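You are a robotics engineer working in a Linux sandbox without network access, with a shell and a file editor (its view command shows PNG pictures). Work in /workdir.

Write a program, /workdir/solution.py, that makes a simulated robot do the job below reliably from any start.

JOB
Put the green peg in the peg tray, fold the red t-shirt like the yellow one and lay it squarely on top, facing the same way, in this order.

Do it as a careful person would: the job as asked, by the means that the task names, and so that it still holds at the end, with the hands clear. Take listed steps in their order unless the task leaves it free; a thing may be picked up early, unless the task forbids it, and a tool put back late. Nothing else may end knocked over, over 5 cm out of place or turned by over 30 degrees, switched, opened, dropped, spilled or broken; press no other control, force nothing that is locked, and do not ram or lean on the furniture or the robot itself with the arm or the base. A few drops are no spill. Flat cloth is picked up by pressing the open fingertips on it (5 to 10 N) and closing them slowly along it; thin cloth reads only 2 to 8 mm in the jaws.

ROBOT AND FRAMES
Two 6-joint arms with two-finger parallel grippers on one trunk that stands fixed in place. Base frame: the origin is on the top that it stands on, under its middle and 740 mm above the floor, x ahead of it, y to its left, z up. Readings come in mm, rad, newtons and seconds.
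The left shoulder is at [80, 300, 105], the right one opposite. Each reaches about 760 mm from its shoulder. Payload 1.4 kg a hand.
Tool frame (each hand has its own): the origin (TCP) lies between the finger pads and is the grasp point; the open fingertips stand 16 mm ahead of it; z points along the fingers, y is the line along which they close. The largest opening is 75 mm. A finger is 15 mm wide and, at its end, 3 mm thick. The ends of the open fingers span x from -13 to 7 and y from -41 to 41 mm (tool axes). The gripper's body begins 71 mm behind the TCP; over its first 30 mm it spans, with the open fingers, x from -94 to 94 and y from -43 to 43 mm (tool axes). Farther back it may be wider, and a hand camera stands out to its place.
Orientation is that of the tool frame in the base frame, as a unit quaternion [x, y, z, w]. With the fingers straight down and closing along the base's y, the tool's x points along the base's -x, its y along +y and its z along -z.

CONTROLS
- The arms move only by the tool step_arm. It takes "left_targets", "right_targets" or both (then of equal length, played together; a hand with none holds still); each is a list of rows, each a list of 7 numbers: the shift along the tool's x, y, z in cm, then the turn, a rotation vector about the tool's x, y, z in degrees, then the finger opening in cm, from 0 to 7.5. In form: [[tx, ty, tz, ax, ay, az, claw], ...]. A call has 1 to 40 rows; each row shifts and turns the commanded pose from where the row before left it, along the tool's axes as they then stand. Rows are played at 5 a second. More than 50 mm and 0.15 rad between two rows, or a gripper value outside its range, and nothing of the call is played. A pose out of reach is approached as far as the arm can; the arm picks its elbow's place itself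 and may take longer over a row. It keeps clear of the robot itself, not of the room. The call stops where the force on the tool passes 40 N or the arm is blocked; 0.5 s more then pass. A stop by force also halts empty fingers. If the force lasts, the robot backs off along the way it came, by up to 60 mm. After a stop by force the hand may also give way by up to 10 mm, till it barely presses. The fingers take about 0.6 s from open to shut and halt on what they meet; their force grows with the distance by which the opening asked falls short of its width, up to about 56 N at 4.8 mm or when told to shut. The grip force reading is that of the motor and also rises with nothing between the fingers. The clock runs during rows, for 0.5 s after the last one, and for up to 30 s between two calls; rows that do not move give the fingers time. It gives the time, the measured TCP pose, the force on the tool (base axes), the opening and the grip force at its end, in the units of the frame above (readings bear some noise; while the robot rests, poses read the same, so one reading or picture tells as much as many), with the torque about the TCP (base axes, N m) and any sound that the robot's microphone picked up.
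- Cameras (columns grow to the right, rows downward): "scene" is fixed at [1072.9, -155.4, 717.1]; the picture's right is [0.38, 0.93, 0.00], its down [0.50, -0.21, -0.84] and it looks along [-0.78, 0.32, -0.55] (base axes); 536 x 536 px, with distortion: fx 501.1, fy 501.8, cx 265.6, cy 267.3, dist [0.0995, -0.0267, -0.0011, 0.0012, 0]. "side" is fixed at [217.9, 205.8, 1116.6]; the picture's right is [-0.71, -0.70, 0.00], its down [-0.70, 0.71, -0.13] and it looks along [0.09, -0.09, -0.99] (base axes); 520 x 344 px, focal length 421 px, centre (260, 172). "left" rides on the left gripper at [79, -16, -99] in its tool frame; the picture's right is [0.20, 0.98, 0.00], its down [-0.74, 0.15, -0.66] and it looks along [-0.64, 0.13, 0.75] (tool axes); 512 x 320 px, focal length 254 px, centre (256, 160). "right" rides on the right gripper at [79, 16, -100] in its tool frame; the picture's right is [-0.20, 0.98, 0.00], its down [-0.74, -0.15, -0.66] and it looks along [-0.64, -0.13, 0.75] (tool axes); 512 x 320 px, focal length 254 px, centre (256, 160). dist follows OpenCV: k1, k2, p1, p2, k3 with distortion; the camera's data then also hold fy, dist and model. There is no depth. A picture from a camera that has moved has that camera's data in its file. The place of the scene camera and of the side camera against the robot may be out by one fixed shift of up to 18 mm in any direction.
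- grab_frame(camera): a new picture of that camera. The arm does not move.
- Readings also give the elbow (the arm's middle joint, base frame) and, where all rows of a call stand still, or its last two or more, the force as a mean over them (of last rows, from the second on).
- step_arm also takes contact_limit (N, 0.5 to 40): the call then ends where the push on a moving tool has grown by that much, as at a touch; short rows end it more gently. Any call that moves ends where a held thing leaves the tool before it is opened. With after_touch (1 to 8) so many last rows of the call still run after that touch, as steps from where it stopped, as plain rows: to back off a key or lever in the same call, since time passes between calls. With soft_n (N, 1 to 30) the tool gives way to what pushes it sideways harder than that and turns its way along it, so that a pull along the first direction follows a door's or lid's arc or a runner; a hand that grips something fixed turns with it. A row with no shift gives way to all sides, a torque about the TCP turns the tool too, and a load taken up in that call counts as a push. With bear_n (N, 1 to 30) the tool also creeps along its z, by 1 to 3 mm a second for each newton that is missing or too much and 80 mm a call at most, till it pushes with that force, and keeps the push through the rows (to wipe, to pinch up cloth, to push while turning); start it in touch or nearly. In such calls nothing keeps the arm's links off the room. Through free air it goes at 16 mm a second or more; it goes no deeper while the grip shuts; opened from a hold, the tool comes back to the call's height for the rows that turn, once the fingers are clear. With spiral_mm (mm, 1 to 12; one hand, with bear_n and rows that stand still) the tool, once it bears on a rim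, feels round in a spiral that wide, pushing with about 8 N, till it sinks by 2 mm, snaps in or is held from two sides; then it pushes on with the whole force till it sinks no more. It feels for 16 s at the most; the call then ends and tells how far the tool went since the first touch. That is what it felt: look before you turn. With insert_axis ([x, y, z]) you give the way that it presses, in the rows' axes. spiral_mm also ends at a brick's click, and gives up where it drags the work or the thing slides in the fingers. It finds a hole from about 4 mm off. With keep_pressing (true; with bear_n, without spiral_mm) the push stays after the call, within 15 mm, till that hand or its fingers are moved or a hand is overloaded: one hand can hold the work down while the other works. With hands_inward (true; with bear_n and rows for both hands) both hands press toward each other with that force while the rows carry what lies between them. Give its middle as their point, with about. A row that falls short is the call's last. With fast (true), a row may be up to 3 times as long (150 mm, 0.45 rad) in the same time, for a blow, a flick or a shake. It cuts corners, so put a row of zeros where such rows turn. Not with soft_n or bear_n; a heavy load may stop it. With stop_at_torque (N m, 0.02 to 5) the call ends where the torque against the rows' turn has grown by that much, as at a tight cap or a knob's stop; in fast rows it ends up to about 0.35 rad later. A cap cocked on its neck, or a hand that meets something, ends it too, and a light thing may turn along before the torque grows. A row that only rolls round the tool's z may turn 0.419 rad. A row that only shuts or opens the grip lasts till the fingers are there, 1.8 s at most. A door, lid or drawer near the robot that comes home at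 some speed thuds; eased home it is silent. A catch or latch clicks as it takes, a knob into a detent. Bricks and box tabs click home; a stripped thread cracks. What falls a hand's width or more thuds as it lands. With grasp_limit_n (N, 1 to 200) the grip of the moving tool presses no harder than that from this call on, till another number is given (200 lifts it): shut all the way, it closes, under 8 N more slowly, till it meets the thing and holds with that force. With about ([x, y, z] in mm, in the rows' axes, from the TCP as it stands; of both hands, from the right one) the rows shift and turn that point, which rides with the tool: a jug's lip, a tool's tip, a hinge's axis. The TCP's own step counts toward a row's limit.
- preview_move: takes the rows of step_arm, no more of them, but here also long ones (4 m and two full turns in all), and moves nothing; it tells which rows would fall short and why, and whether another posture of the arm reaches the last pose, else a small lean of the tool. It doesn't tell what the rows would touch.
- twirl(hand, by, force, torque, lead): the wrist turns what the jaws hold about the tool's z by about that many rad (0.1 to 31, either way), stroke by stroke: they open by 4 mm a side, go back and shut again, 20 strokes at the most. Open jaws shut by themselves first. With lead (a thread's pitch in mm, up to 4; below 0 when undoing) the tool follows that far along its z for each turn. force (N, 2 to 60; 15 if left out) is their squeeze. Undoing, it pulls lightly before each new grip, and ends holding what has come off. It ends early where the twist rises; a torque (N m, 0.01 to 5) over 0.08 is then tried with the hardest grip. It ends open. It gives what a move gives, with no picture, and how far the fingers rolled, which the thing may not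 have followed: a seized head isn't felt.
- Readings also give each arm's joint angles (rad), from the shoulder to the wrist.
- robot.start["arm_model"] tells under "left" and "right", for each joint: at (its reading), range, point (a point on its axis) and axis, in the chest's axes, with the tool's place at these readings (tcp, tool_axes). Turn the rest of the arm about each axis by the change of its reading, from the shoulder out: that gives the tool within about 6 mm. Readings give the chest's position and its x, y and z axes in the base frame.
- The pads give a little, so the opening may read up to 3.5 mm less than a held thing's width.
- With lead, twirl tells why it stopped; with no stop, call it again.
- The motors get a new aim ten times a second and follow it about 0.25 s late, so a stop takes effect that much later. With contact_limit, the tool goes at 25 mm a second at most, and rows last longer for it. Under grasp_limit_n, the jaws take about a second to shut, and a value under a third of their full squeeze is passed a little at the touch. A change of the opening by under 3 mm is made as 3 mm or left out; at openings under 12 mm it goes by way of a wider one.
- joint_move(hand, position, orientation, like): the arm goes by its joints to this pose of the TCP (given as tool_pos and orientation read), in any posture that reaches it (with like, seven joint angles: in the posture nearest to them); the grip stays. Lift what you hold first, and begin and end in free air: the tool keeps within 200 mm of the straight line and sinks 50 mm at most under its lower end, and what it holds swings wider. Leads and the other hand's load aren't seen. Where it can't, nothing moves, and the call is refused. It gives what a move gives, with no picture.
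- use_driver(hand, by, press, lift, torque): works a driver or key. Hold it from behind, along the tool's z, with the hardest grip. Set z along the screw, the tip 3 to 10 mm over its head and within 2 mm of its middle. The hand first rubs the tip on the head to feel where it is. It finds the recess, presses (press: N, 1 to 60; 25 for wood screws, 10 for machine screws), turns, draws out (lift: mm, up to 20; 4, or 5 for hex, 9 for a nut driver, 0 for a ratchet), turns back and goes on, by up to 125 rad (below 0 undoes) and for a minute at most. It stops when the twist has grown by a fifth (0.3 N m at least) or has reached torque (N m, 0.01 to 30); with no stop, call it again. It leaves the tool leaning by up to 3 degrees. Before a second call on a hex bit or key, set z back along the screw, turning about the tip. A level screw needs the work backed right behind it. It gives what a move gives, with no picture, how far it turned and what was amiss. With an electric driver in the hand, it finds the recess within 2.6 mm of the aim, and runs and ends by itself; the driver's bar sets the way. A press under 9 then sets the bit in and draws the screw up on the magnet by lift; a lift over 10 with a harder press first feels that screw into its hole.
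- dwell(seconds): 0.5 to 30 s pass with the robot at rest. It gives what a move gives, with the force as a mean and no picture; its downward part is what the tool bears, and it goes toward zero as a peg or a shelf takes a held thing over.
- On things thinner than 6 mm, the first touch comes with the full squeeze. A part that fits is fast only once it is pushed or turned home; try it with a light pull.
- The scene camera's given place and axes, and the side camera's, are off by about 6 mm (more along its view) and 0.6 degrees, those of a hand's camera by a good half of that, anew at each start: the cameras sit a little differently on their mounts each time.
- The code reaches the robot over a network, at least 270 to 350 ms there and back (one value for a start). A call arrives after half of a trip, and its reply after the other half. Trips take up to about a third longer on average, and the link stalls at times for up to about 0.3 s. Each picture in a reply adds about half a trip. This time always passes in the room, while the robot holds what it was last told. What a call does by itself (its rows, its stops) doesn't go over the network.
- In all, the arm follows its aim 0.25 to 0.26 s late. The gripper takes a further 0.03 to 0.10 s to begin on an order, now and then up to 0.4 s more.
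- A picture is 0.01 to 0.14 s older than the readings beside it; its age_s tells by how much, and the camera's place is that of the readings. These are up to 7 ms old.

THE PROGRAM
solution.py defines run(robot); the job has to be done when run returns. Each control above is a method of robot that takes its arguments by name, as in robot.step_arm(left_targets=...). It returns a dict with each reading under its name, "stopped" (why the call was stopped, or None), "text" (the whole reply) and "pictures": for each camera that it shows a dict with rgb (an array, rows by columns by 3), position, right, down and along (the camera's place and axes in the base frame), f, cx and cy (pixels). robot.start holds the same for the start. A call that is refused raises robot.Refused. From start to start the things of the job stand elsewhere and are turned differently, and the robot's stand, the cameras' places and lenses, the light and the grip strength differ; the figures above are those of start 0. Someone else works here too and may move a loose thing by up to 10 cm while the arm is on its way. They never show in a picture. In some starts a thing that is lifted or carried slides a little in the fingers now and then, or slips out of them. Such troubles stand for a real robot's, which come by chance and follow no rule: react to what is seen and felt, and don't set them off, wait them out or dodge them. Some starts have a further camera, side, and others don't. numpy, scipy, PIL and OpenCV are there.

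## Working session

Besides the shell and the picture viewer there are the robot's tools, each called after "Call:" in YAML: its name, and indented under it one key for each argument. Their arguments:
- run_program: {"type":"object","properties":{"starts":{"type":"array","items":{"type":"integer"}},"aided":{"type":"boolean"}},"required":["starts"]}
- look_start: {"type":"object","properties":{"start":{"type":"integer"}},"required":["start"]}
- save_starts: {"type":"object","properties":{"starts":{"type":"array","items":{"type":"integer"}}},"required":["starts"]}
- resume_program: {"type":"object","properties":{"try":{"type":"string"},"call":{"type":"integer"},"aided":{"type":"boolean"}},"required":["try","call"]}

Start 0 reads:
clock: 0.0
left_tool_pos: [397.7, 293.4, 112.5]
left_orientation: [-0.003, 1.0, -0.009, -0.005]
left_wrist_force: [-0.6, -0.1, 0.1]
left_ft_torque: [0.03, -0.02, -0.02]
left_opening: 75.1
left_finger_force: 0.0
left_joint angles: [0.009, 0.438, 0.0, 1.34, 1.374, 1.553, 0.016]
left_elbow: [192.1, 298.9, 344.0]
right_tool_pos: [398.5, -294.5, 121.4]
right_orientation: [-0.005, 1.0, 0.007, -0.009]
right_wrist_force: [-0.2, 0.3, 0.0]
right_ft_torque: [0.02, -0.01, 0.02]
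right_opening: 75.1
right_finger_force: 0.1
right_joint angles: [0.01, 0.452, 0.0, 1.286, 1.421, 1.557, -0.002]
right_elbow: [195.1, -298.9, 343.1]
chest position: [-0.0, 0.1, 105.1]
chest axes: [[1.0, 0.0, 0.0], [0.0, 1.0, 0.0], [0.0, 0.0, 1.0]]
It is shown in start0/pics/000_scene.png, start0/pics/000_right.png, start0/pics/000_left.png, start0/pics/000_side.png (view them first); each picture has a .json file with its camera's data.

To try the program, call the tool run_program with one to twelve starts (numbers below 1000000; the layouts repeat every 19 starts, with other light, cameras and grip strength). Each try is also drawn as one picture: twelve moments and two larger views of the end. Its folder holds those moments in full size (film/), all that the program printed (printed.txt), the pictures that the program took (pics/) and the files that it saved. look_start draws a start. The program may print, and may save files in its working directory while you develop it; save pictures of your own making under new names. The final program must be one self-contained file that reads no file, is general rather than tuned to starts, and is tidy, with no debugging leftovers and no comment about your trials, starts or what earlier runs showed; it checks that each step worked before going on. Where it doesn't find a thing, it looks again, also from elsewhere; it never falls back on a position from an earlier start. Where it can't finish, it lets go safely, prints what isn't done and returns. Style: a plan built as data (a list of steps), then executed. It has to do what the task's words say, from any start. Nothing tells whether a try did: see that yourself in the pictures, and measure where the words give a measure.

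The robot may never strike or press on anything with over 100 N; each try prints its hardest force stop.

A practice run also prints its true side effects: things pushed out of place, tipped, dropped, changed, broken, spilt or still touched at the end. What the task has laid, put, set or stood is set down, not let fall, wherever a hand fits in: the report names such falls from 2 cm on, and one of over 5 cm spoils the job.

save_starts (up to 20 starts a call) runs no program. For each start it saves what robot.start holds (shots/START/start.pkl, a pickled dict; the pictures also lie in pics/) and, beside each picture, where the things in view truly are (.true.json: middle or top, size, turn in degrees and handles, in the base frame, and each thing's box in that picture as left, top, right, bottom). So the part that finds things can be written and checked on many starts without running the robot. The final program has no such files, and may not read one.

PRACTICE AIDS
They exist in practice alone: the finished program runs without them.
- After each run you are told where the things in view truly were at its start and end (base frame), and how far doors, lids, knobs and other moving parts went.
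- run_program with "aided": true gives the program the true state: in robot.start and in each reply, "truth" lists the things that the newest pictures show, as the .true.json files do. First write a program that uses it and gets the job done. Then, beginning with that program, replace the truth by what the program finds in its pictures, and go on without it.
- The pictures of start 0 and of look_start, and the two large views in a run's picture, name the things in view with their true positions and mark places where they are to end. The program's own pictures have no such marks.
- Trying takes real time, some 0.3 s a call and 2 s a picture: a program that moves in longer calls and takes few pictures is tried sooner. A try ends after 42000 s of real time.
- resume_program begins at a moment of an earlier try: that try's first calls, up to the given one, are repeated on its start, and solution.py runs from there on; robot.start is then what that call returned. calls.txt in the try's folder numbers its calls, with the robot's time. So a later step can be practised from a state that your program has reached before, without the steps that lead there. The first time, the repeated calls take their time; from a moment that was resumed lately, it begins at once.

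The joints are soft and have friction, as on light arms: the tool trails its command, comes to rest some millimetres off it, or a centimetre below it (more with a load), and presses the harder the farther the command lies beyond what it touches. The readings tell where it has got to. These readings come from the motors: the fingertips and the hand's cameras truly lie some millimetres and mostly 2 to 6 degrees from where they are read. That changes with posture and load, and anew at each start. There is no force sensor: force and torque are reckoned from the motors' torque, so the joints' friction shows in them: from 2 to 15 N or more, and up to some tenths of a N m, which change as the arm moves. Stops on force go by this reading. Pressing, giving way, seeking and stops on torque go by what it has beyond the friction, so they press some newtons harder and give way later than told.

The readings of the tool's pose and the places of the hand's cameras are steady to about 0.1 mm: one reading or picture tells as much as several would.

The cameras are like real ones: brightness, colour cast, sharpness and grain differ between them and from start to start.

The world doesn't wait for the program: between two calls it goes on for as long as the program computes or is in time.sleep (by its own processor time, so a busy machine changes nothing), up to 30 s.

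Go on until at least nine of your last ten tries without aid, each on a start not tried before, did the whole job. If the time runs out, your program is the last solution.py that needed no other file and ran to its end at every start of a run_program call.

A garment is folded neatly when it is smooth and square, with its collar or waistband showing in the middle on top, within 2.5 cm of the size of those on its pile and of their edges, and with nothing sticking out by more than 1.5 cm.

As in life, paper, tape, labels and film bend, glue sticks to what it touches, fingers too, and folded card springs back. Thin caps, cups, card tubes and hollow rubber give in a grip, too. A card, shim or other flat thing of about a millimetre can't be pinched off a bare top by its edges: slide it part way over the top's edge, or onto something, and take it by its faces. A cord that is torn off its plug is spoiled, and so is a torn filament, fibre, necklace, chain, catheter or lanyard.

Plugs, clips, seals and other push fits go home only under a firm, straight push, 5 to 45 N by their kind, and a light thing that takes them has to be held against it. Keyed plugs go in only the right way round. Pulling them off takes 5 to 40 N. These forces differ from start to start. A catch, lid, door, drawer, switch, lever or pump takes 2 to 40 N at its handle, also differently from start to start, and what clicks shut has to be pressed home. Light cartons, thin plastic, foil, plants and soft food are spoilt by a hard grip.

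```bash
cd /workdir; ls -laR . | head -50; for f in start0/pics/*.json; do echo $f; cat $f; echo; done; nproc; free -g; python3 -c "import cv2, scipy, numpy; print(cv2.__version__, scipy.__version__, numpy.__version__)"
```

```text
.:
total 16
drwxr-xr-x  4 agent agent 4096 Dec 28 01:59 .
drwxr-xr-x 22 root  root  4096 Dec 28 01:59 ..
drwxr-xr-x  2 agent agent 4096 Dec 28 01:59 pics
drwxr-xr-x  3 agent agent 4096 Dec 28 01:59 start0

./pics:
total 8
drwxr-xr-x 2 agent agent 4096 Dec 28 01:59 .
drwxr-xr-x 4 agent agent 4096 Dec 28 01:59 ..

./start0:
total 12
drwxr-xr-x 3 agent agent 4096 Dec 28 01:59 .
drwxr-xr-x 4 agent agent 4096 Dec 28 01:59 ..
drwxr-xr-x 2 agent agent 4096 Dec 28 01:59 pics

./start0/pics:
total 1048
drwxr-xr-x 2 agent agent   4096 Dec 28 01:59 .
drwxr-xr-x 3 agent agent   4096 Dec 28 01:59 ..
-rw-r--r-- 1 agent agent    196 Jan  1  1970 000_left.json
-rw-r--r-- 1 agent agent 204985 Jan  1  1970 000_left.png
-rw-r--r-- 1 agent agent    197 Jan  1  1970 000_right.json
-rw-r--r-- 1 agent agent 216419 Jan  1  1970 000_right.png
-rw-r--r-- 1 agent agent    274 Jan  1  1970 000_scene.json
-rw-r--r-- 1 agent agent 371173 Jan  1  1970 000_scene.png
-rw-r--r-- 1 agent agent    197 Jan  1  1970 000_side.json
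-rw-r--r-- 1 agent agent 249174 Jan  1  1970 000_side.png
start0/pics/000_left.json
{"position": [319.3, 277.4, 212.6], "right": [-0.2101, 0.9776, -0.0147], "down": [0.7442, 0.1696, 0.6461], "along": [0.6342, 0.1248, -0.7631], "f": 254.5, "cx": 256.0, "cy": 160.0, "age_s": 0.085}
start0/pics/000_right.json
{"position": [321.0, -279.9, 221.9], "right": [0.1911, 0.9815, 0.0095], "down": [0.7521, -0.1527, 0.6411], "along": [0.6307, -0.1154, -0.7675], "f": 254.5, "cx": 256.0, "cy": 160.0, "age_s": 0.107}
start0/pics/000_scene.json
{"position": [1072.9, -155.4, 717.1], "right": [0.3783, 0.9257, 0.0], "down": [0.5047, -0.2063, -0.8383], "along": [-0.776, 0.3171, -0.5453], "f": 501.1, "cx": 265.6, "cy": 267.3, "fy": 501.8, "dist": [0.0995, -0.0267, -0.0011, 0.0012, 0], "model": "radial", "age_s": 0.085}
start0/pics/000_side.json
{"position": [217.9, 205.8, 1116.6], "right": [-0.7131, -0.7011, 0.0], "down": [-0.6952, 0.7072, -0.1288], "along": [0.0903, -0.0919, -0.9917], "f": 421.1, "cx": 260.0, "cy": 172.0, "age_s": 0.097}
2
               total        used        free      shared  buff/cache   available
Mem:               3           0           3           0           0           3
Swap:              0           0           0
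4.12.0 1.16.1 2.3.5
```

View /workdir/start0/pics/000_scene.png

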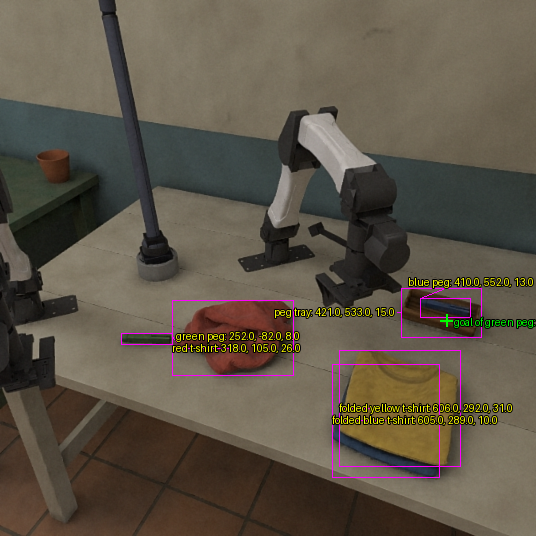

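View /workdir/start0/pics/000_side.png

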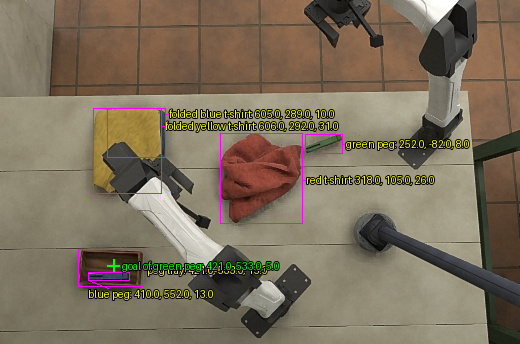

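View /workdir/start0/pics/000_left.png

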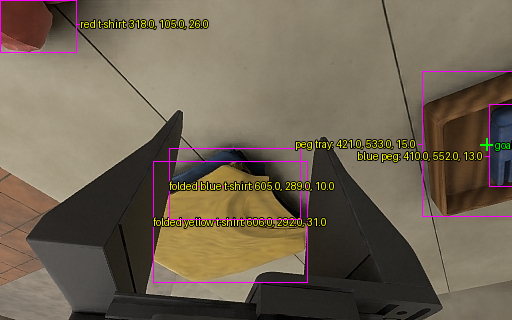

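View /workdir/start0/pics/000_right.png

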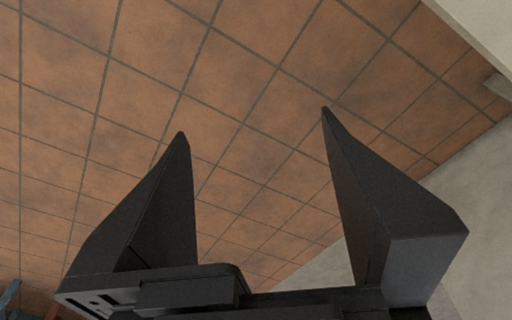

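Call:
save_starts:
  starts: [0,1,2,3,4,5,6,7,8,9,10,11,12,13,14,15,16,17,18]

```text
shots/0: start.pkl, pics/000_scene.true.json, pics/000_right.true.json, pics/000_left.true.json, pics/000_side.true.json
shots/1: start.pkl, pics/000_scene.true.json, pics/000_right.true.json, pics/000_left.true.json, pics/000_side.true.json
shots/2: start.pkl, pics/000_scene.true.json, pics/000_right.true.json, pics/000_left.true.json, pics/000_side.true.json
shots/3: start.pkl, pics/000_scene.true.json, pics/000_right.true.json, pics/000_left.true.json, pics/000_side.true.json
shots/4: start.pkl, pics/000_scene.true.json, pics/000_right.true.json, pics/000_left.true.json, pics/000_side.true.json
shots/5: start.pkl, pics/000_scene.true.json, pics/000_right.true.json, pics/000_left.true.json, pics/000_side.true.json
shots/6: start.pkl, pics/000_scene.true.json, pics/000_right.true.json, pics/000_left.true.json, pics/000_side.true.json
shots/7: start.pkl, pics/000_scene.true.json, pics/000_right.true.json, pics/000_left.true.json, pics/000_side.true.json
shots/8: start.pkl, pics/000_scene.true.json, pics/000_right.true.json, pics/000_left.true.json, pics/000_side.true.json
shots/9: start.pkl, pics/000_scene.true.json, pics/000_right.true.json, pics/000_left.true.json, pics/000_side.true.json
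shots/10: start.pkl, pics/000_scene.true.json, pics/000_right.true.json, pics/000_left.true.json, pics/000_side.true.json
shots/11: start.pkl, pics/000_scene.true.json, pics/000_right.true.json, pics/000_left.true.json, pics/000_side.true.json
shots/12: start.pkl, pics/000_scene.true.json, pics/000_right.true.json, pics/000_left.true.json, pics/000_side.true.json
shots/13: start.pkl, pics/000_scene.true.json, pics/000_right.true.json, pics/000_left.true.json, pics/000_side.true.json
shots/14: start.pkl, pics/000_scene.true.json, pics/000_right.true.json, pics/000_left.true.json, pics/000_side.true.json
shots/15: start.pkl, pics/000_scene.true.json, pics/000_right.true.json, pics/000_left.true.json, pics/000_side.true.json
shots/16: start.pkl, pics/000_scene.true.json, pics/000_right.true.json, pics/000_left.true.json, pics/000_side.true.json
shots/17: start.pkl, pics/000_scene.true.json, pics/000_right.true.json, pics/000_left.true.json, pics/000_side.true.json
shots/18: start.pkl, pics/000_scene.true.json, pics/000_right.true.json, pics/000_left.true.json, pics/000_side.true.json
```

```bash
cd /workdir; ls -R shots/0; cat shots/0/pics/000_scene.true.json; echo; python3 -c "
import pickle
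d=pickle.load(open('shots/0/start.pkl','rb'))
for k,v in d.items():
    if k=='pictures':
        for c,p in v.items(): print(c,{a:(b if a!='rgb' else b.shape) for a,b in p.items()})
    else: print(k,':',v)
"; pip list 2>/dev/null; which gcc g++ cc clang
```

```text
shots/0:
pics
start.pkl

shots/0/pics:
000_left.json
000_left.png
000_left.true.json
000_right.json
000_right.png
000_right.true.json
000_scene.json
000_scene.png
000_scene.true.json
000_side.json
000_side.png
000_side.true.json
{"time_s": 0.0, "things": [{"name": "green peg", "centre": [252.0, -82.0, 8.0], "size": [102.0, 18.0, 16.0], "yaw": 65.0, "tilt": 0, "foot_top_z": [0.0, 16.0], "box": [121, 333, 172, 344]}, {"name": "peg tray", "top": [421.0, 533.0, 5.0], "size": [140.0, 75.0], "yaw": 42.0}, {"name": "red t-shirt", "centre": [318.0, 105.0, 26.0], "corners": [[410.0, 146.0, 31.0], [272.0, 231.0, 7.0], [238.0, 23.0, 8.0], [401.0, 22.0, 5.0]], "top_z": 73.0, "own_corners": [[306.0, 119.0, 1.0], [310.0, 52.0, 1.0], [313.0, 10.0, 5.0], [293.0, 200.0, 1.0]], "lies_open": 0.24, "neck": [266.0, 2.0, 1.0], "box": [172, 300, 293, 375]}, {"name": "folded yellow t-shirt", "centre": [606.0, 292.0, 31.0], "size": [189.0, 229.0, 21.0], "yaw": 46.0, "tilt": 0, "foot_top_z": [21.0, 42.0], "box": [339, 350, 460, 466]}, {"name": "folded blue t-shirt", "centre": [605.0, 289.0, 10.0], "size": [189.0, 229.0, 21.0], "yaw": 43.0, "tilt": 0, "foot_top_z": [-2.0, 22.0], "box": [332, 364, 439, 477]}, {"name": "peg tray", "centre": [421.0, 533.0, 15.0], "size": [150.0, 85.0, 30.0], "yaw": 42.0, "tilt": 0, "foot_top_z": [0.0, 30.0], "box": [401, 288, 481, 337]}, {"name": "blue peg", "centre": [410.0, 552.0, 13.0], "size": [102.0, 18.0, 16.0], "yaw": 45.0, "tilt": 0, "foot_top_z": [5.0, 21.0], "box": [420, 298, 470, 317]}]}
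stopped : None
text : clock: 0.0
left_tool_pos: [397.7, 293.4, 112.5]
left_orientation: [-0.003, 1.0, -0.009, -0.005]
left_wrist_force: [-0.6, -0.1, 0.1]
left_ft_torque: [0.03, -0.02, -0.02]
left_opening: 75.1
left_finger_force: 0.0
left_joint angles: [0.009, 0.438, 0.0, 1.34, 1.374, 1.553, 0.016]
left_elbow: [192.1, 298.9, 344.0]
right_tool_pos: [398.5, -294.5, 121.4]
right_orientation: [-0.005, 1.0, 0.007, -0.009]
right_wrist_force: [-0.2, 0.3, 0.0]
right_ft_torque: [0.02, -0.01, 0.02]
right_opening: 75.1
right_finger_force: 0.1
right_joint angles: [0.01, 0.452, 0.0, 1.286, 1.421, 1.557, -0.002]
right_elbow: [195.1, -298.9, 343.1]
chest position: [-0.0, 0.1, 105.1]
chest axes: [[1.0, 0.0, 0.0], [0.0, 1.0, 0.0], [0.0, 0.0, 1.0]]
clock : 0.0
left_tool_pos : [397.7, 293.4, 112.5]
left_orientation : [-0.003, 1.0, -0.009, -0.005]
left_wrist_force : [-0.6, -0.1, 0.1]
left_ft_torque : [0.03, -0.02, -0.02]
left_opening : 75.1
left_finger_force : 0.0
left_joint angles : [0.009, 0.438, 0.0, 1.34, 1.374, 1.553, 0.016]
left_elbow : [192.1, 298.9, 344.0]
right_tool_pos : [398.5, -294.5, 121.4]
right_orientation : [-0.005, 1.0, 0.007, -0.009]
right_wrist_force : [-0.2, 0.3, 0.0]
right_ft_torque : [0.02, -0.01, 0.02]
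right_opening : 75.1
right_finger_force : 0.1
right_joint angles : [0.01, 0.452, 0.0, 1.286, 1.421, 1.557, -0.002]
right_elbow : [195.1, -298.9, 343.1]
chest position : [-0.0, 0.1, 105.1]
chest axes : [[1.0, 0.0, 0.0], [0.0, 1.0, 0.0], [0.0, 0.0, 1.0]]
scene {'position': array([1072.9, -155.4,  717.1]), 'right': array([0.3783, 0.9257, 0.    ]), 'down': array([ 0.5047, -0.2063, -0.8383]), 'along': array([-0.776 ,  0.3171, -0.5453]), 'f': 501.1, 'cx': 265.6, 'cy': 267.3, 'fy': 501.8, 'dist': array([ 0.0995, -0.0267, -0.0011,  0.0012,  0.    ]), 'model': 'radial', 'age_s': 0.085, 'rgb': (536, 536, 3)}
right {'position': array([ 321. , -279.9,  221.9]), 'right': array([0.1911, 0.9815, 0.0095]), 'down': array([ 0.7521, -0.1527,  0.6411]), 'along': array([ 0.6307, -0.1154, -0.7675]), 'f': 254.5, 'cx': 256.0, 'cy': 160.0, 'age_s': 0.107, 'rgb': (320, 512, 3)}
left {'position': array([319.3, 277.4, 212.6]), 'right': array([-0.2101,  0.9776, -0.0147]), 'down': array([0.7442, 0.1696, 0.6461]), 'along': array([ 0.6342,  0.1248, -0.7631]), 'f': 254.5, 'cx': 256.0, 'cy': 160.0, 'age_s': 0.085, 'rgb': (320, 512, 3)}
side {'position': array([ 217.9,  205.8, 1116.6]), 'right': array([-0.7131, -0.7011,  0.    ]), 'down': array([-0.6952,  0.7072, -0.1288]), 'along': array([ 0.0903, -0.0919, -0.9917]), 'f': 421.1, 'cx': 260.0, 'cy': 172.0, 'age_s': 0.097, 'rgb': (344, 520, 3)}
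arm_model : {'left': {'at': [0.0096, 0.43738, 0.0, 1.34129, 1.3734, 1.55387, 0.01571], 'range': [[-2.58309, 3.01942], [-1.53589, 2.05949], [0.0, 0.0], [0.03491, 3.05433], [-1.53589, 1.53589], [0.03491, 3.10669], [-2.05949, 2.05949]], 'point': [[60.0, 300.0, -40.9], [80.0, 299.8, 0.0], [80.0, 299.8, 0.0], [191.8, 298.7, 239.2], [443.9, 296.3, 247.4], [482.6, 296.0, 173.0], [442.8, 295.7, 138.1]], 'axis': [[0.0, 0.0, -1.0], [0.0096, 1.0, 0.0], [0.0, 0.0, 0.0], [0.0096, 1.0, 0.0], [0.0096, 1.0, 0.0], [0.9999, -0.0096, -0.0104], [0.0106, 0.0168, 0.9998]], 'slides': [False, False, False, False, False, False, False], 'tcp': [397.4, 293.3, 7.6], 'tool_axes': [[-0.9999, -0.0061, 0.0107], [-0.0063, 0.9998, -0.0168], [-0.0106, -0.0168, -0.9998]]}, 'right': {'at': [0.00995, 0.45204, 0.0, 1.28666, 1.42122, 1.55683, -0.0014], 'range': [[-2.58309, 3.01942], [-1.53589, 2.05949], [0.0, 0.0], [0.03491, 3.05433], [-1.53589, 1.53589], [0.03491, 3.10669], [-2.05949, 2.05949]], 'point': [[60.0, -300.0, -40.9], [80.0, -299.8, 0.0], [80.0, -299.8, 0.0], [195.3, -298.6, 237.5], [446.9, -296.2, 255.8], [485.0, -295.8, 181.1], [444.9, -295.7, 146.5]], 'axis': [[0.0, 0.0, 1.0], [-0.0099, 1.0, 0.0], [0.0, 0.0, 0.0], [-0.0099, 1.0, 0.0], [-0.0099, 1.0, 0.0], [-0.9998, -0.0099, 0.0182], [-0.0183, 0.0137, -0.9997]], 'slides': [False, False, False, False, False, False, False], 'tcp': [398.5, -294.4, 16.3], 'tool_axes': [[-0.9998, -0.0113, 0.0182], [-0.011, 0.9998, 0.0139], [-0.0183, 0.0137, -0.9997]]}}which: no gcc in (/usr/local/sbin:/usr/local/bin:/usr/sbin:/usr/bin:/sbin:/bin)
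which: no g++ in (/usr/local/sbin:/usr/local/bin:/usr/sbin:/usr/bin:/sbin:/bin)
which: no cc in (/usr/local/sbin:/usr/local/bin:/usr/sbin:/usr/bin:/sbin:/bin)
which: no clang in (/usr/local/sbin:/usr/local/bin:/usr/sbin:/usr/bin:/sbin:/bin)
```

```bash
cd /workdir; mkdir -p dev; cat > dev/mont.py <<'E'
import pickle, numpy as np, cv2, sys
def mont(ims, cols):
    h=max(i.shape[0] for i in ims); w=max(i.shape[1] for i in ims)
    rows=(len(ims)+cols-1)//cols
    M=np.zeros((rows*h,cols*w,3),np.uint8)
    for k,i in enumerate(ims):
        M[(k//cols)*h:(k//cols)*h+i.shape[0],(k%cols)*w:(k%cols)*w+i.shape[1]]=i
    return M
if __name__=='__main__':
    for cam in ['scene','side']:
        ims=[]
        for s in range(19):
            d=pickle.load(open(f'shots/{s}/start.pkl','rb'))
            if cam in d['pictures']:
                im=d['pictures'][cam]['rgb'][:,:,::-1].copy()
                cv2.putText(im,str(s),(5,25),0,0.9,(0,255,255),2)
                ims.append(im)
        print(cam,len(ims))
        for k in range(0,len(ims),9):
            cv2.imwrite(f'dev/m_{cam}_{k//9}.png',mont(ims[k:k+9],3))
E
python3 dev/mont.py
```

```text
scene 19
side 19
```

View /workdir/dev/m_scene_0.png

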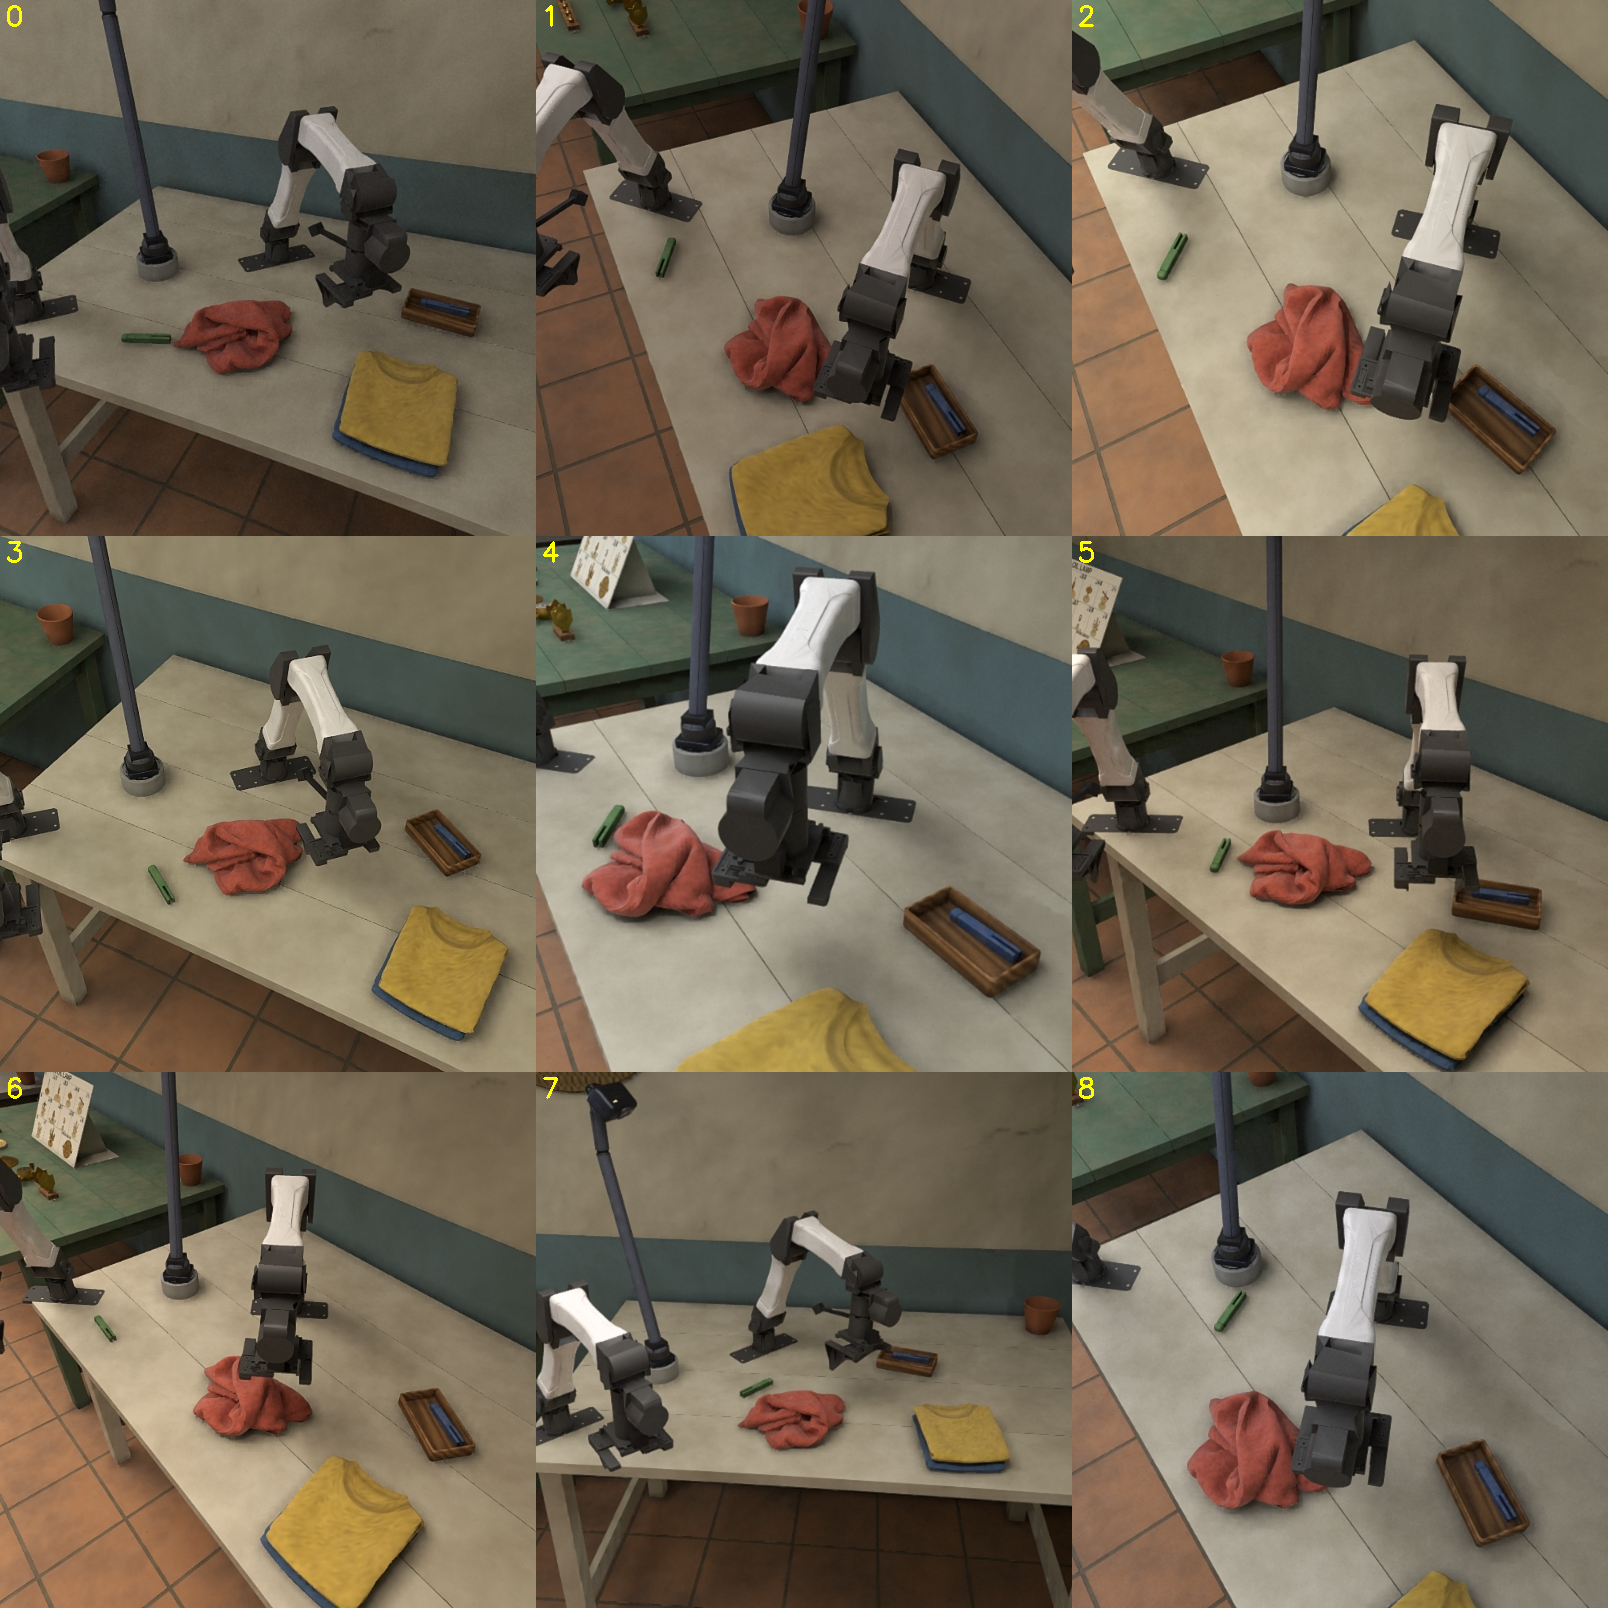

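View /workdir/dev/m_side_0.png

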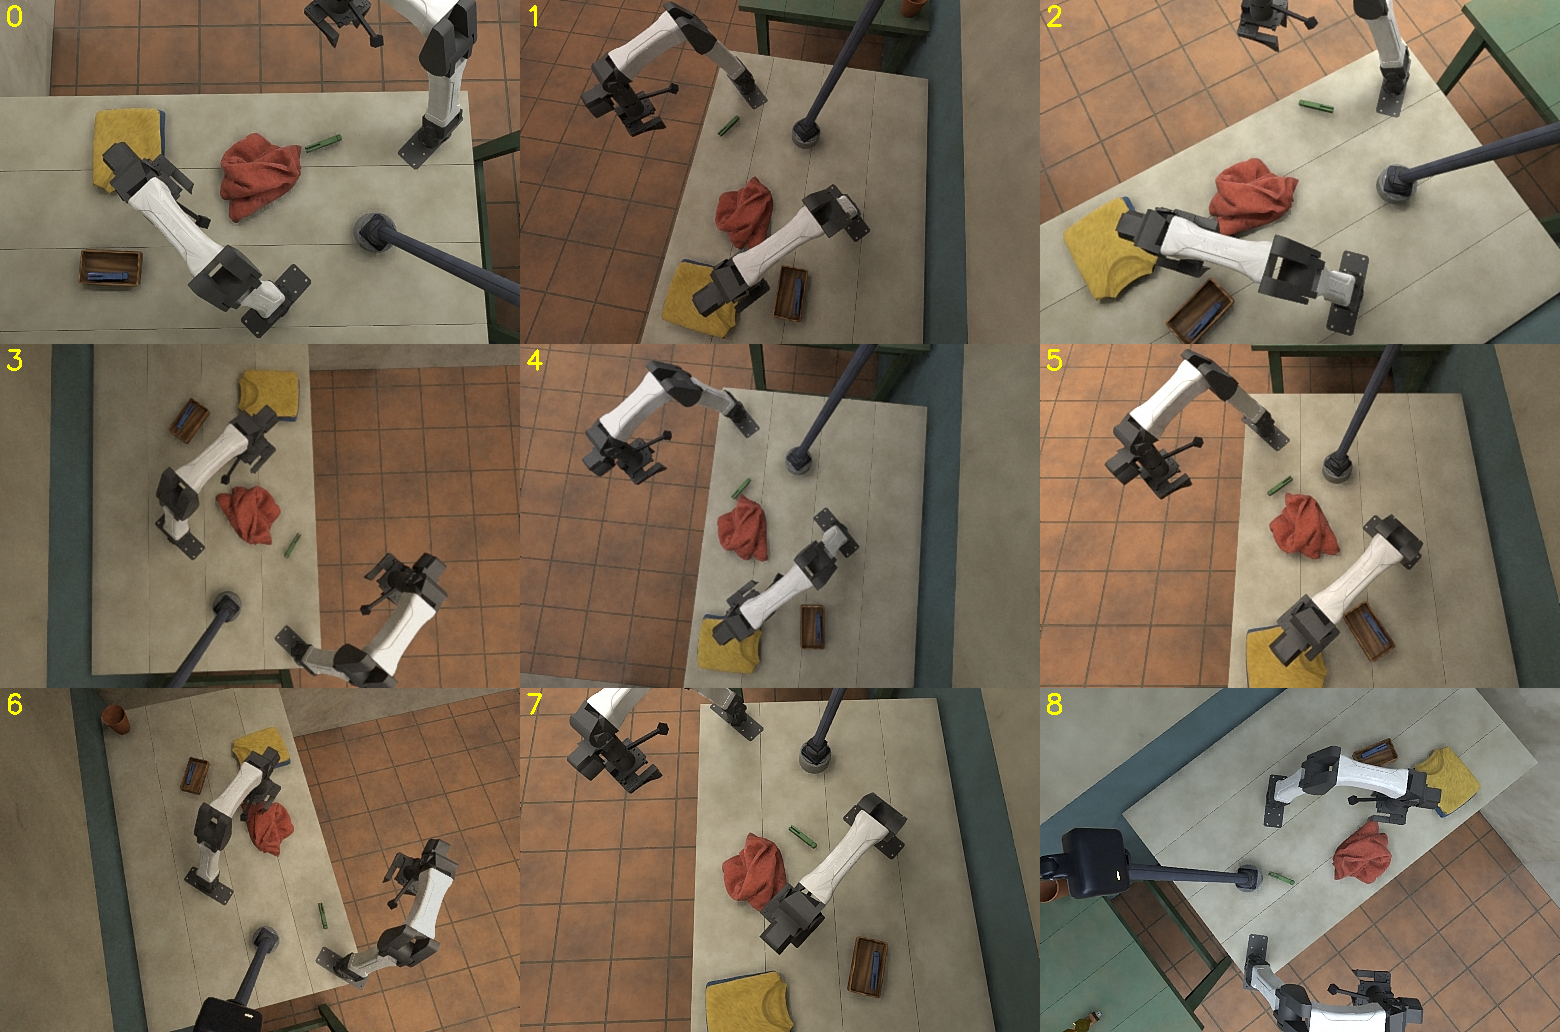

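View /workdir/dev/m_side_1.png

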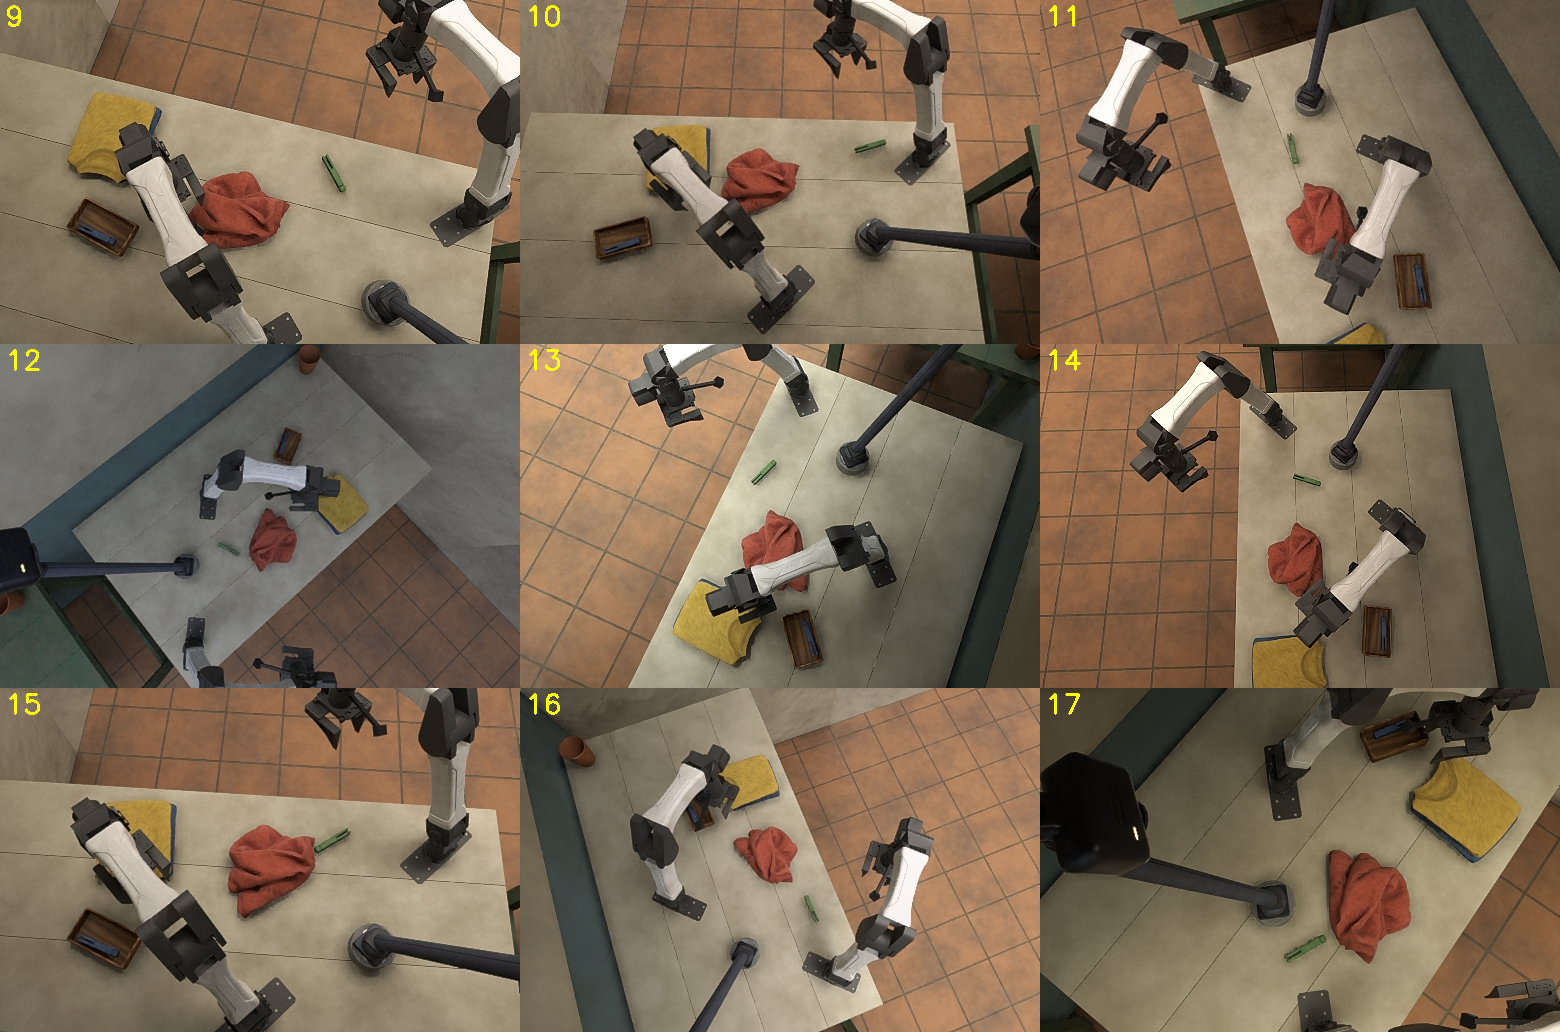

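View /workdir/dev/m_scene_1.png

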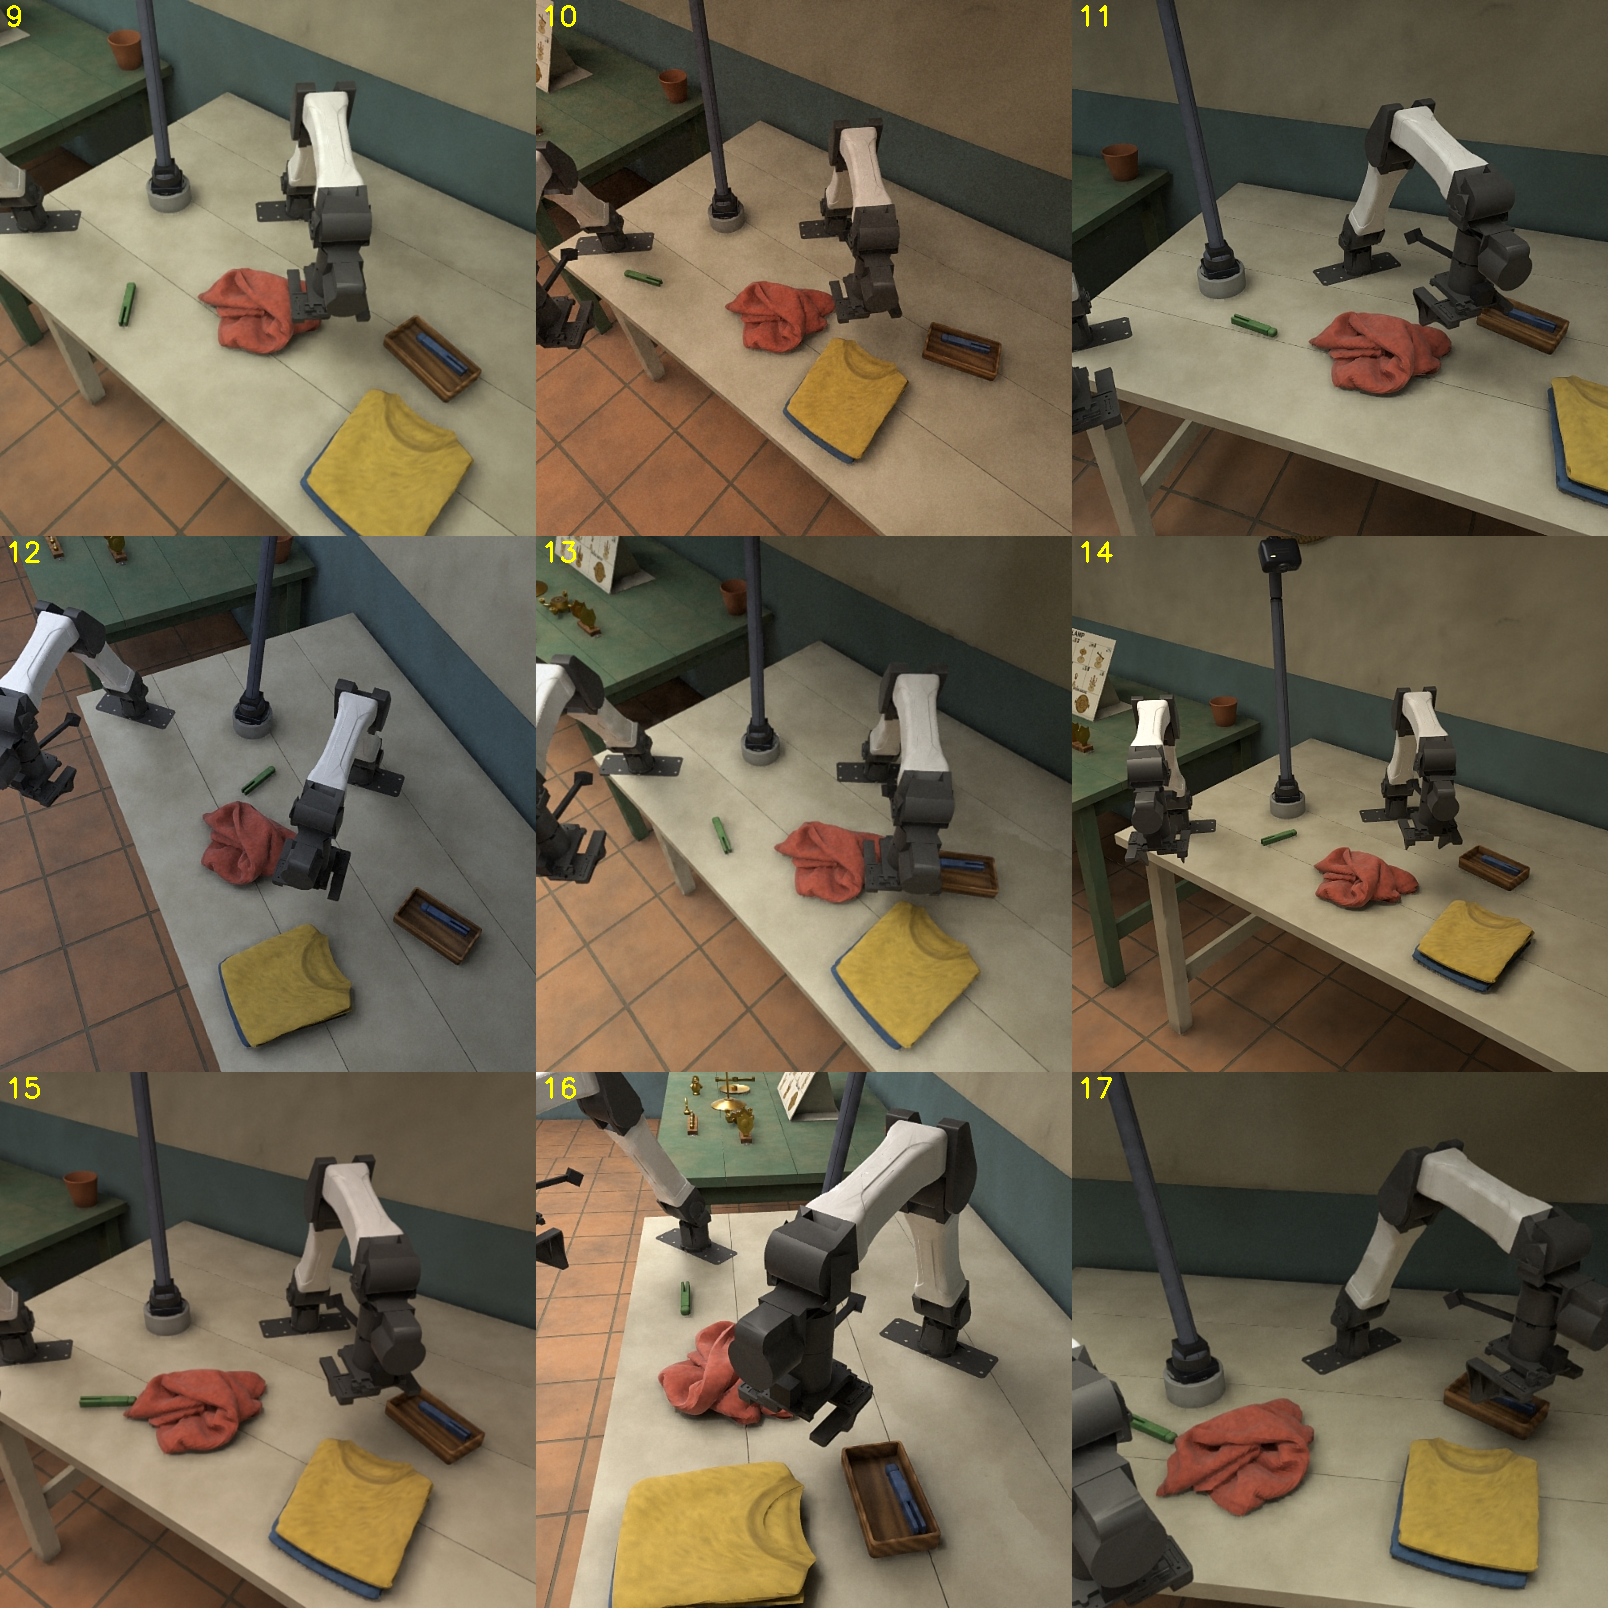

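```bash
cd /workdir; cat > solution.py <<'E'
import numpy as np, time, pickle
from scipy.spatial.transform import Rotation as Rot
def run(robot):
    def show(r,tag):
        print('==',tag, round(time.time()-t0,1)); print(r['text']); print(list(r.keys()), list(r.get('pictures',{}).keys()))
    t0=time.time()
    print([a for a in dir(robot) if not a.startswith('_')])
    r=robot.step_arm(left_targets=[[0,0,-3,0,0,0,7.5]]*3); show(r,'up')
    print(r.get('truth'))
    r=robot.step_arm(left_targets=[[0,0,0,0,0,0,7.5]]*3); show(r,'still')
    r=robot.step_arm(left_targets=[[0,0,0,0,0,0,7.5]]*3); show(r,'still')
    r=robot.step_arm(left_targets=[[0,-3,0,0,0,0,7.5]]*6); show(r,'right')
    r=robot.preview_move(left_targets=[[-40,0,0,0,0,0,7.5]]); show(r,'preview')
    r=robot.grab_frame(camera='left'); show(r,'frame')
    r=robot.dwell(seconds=5); show(r,'dwell')
    r=robot.step_arm(left_targets=[[0,0,2,0,0,0,0]]*3); show(r,'down shut')
    r=robot.grab_frame(camera='side'); show(r,'frame')
E
```

```text
(no output)
```

Call:
run_program:
  starts: [0]
  aided: true

```text
start 0: the program ran to its end; ended at 14 s after 9 calls; force stops 0; side effects: none; picture: runs/002_start0/film.png
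truly, at the start (base frame, mm): green peg middle [252.0, -82.0, 8.0], turned 65.0 degrees; peg tray top [421.0, 533.0, 5.0], turned 42.0 degrees; red t-shirt middle [318.0, 105.0, 26.0], its own corners (two of the hem, then the upper outer ends) [[306.0, 119.0, 1.0], [310.0, 52.0, 1.0], [313.0, 10.0, 5.0], [293.0, 200.0, 1.0]], the middle of its top edge [266.0, 2.0, 1.0], 24% lying open; folded yellow t-shirt middle [606.0, 292.0, 31.0], turned 46.0 degrees; folded blue t-shirt middle [605.0, 289.0, 10.0], turned 43.0 degrees; peg tray middle [421.0, 533.0, 15.0], turned 42.0 degrees; blue peg middle [410.0, 552.0, 13.0], turned 45.0 degrees
truly, at the end (base frame, mm): green peg middle [252.0, -82.0, 8.0], turned 65.0 degrees; peg tray top [421.0, 533.0, 5.0], turned 42.0 degrees; red t-shirt middle [318.0, 105.0, 26.0], its own corners (two of the hem, then the upper outer ends) [[306.0, 119.0, 1.0], [310.0, 52.0, 1.0], [313.0, 10.0, 5.0], [293.0, 200.0, 1.0]], the middle of its top edge [266.0, 2.0, 1.0], 24% lying open; folded yellow t-shirt middle [606.0, 292.0, 31.0], turned 46.0 degrees; folded blue t-shirt middle [605.0, 289.0, 10.0], turned 43.0 degrees; peg tray middle [421.0, 533.0, 15.0], turned 42.0 degrees; blue peg middle [410.0, 552.0, 13.0], turned 45.0 degrees
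4, 224.4, 153.0]
left_orientation: [0.003, 1.0, -0.01, 0.004]
left_wrist_force: [-3.3, 0.8, -0.8]
left_mean force: [-3.6, 0.94, -1.62]
left_ft_torque: [0.01, 0.0, -0.04]
left_opening: 75.1
left_finger_force: 0.1
left_joint angles: [0.19, 0.456, 0.0, 1.15, 1.524, 1.552, 0.183]
left_elbow: [194.2, 273.9, 342.1]
right_tool_pos: [398.6, -294.2, 121.4]
right_orientation: [-0.006, 1.0, 0.007, -0.009]
right_wrist_force: [0.3, -1.0, 0.0]
right_mean force: [-0.01, 0.15, -0.12]
right_ft_torque: [-0.01, 0.01, -0.01]
right_opening: 75.1
right_finger_force: 0.0
right_joint angles: [0.01, 0.452, 0.0, 1.286, 1.421, 1.557, -0.002]
right_elbow: [195.1, -298.9, 343.1]
chest position: [-0.0, 0.1, 105.1]
chest axes: [[1.0, 0.0, 0.0], [0.0, 1.0, 0.0], [0.0, 0.0, 1.0]]
['stopped', 'text', 'clock', 'left_tool_pos', 'left_orientation', 'left_wrist_force', 'left_mean force', 'left_ft_torque', 'left_opening', 'left_finger_force', 'left_joint angles', 'left_elbow', 'right_tool_pos', 'right_orientation', 'right_wrist_force', 'right_mean force', 'right_ft_torque', 'right_opening', 'right_finger_force', 'right_joint angles', 'right_elbow', 'chest position', 'chest axes', 'truth', 'pictures'] []
== down shut 33.1
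clock: 13.4
left_tool_pos: [393.4, 224.2, 96.1]
left_orientation: [0.003, 1.0, -0.009, -0.008]
left_wrist_force: [2.7, -0.2, 1.6]
left_ft_torque: [-0.02, 0.05, -0.02]
left_opening: 0.0
left_finger_force: 40.4
left_joint angles: [0.192, 0.454, 0.0, 1.384, 1.316, 1.552, 0.183]
left_elbow: [192.9, 273.9, 342.0]
right_tool_pos: [398.6, -294.2, 121.4]
right_orientation: [-0.006, 1.0, 0.007, -0.009]
right_wrist_force: [-0.4, -0.6, 0.4]
right_ft_torque: [0.03, -0.01, -0.05]
right_opening: 75.1
right_finger_force: 0.1
right_joint angles: [0.01, 0.452, 0.0, 1.286, 1.421, 1.557, -0.002]
right_elbow: [195.1, -298.9, 343.1]
left joints allow a turn about the tool's z of: [2.269, -1.92]
chest position: [-0.0, 0.1, 105.1]
chest axes: [[1.0, 0.0, 0.0], [0.0, 1.0, 0.0], [0.0, 0.0, 1.0]]
['stopped', 'text', 'clock', 'left_tool_pos', 'left_orientation', 'left_wrist_force', 'left_ft_torque', 'left_opening', 'left_finger_force', 'left_joint angles', 'left_elbow', 'right_tool_pos', 'right_orientation', 'right_wrist_force', 'right_ft_torque', 'right_opening', 'right_finger_force', 'right_joint angles', 'right_elbow', "left joints allow a turn about the tool's z of", 'chest position', 'chest axes', 'truth', 'pictures'] []
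== frame 34.6
taken
['stopped', 'text', 'taken', 'truth', 'pictures'] ['side']
```

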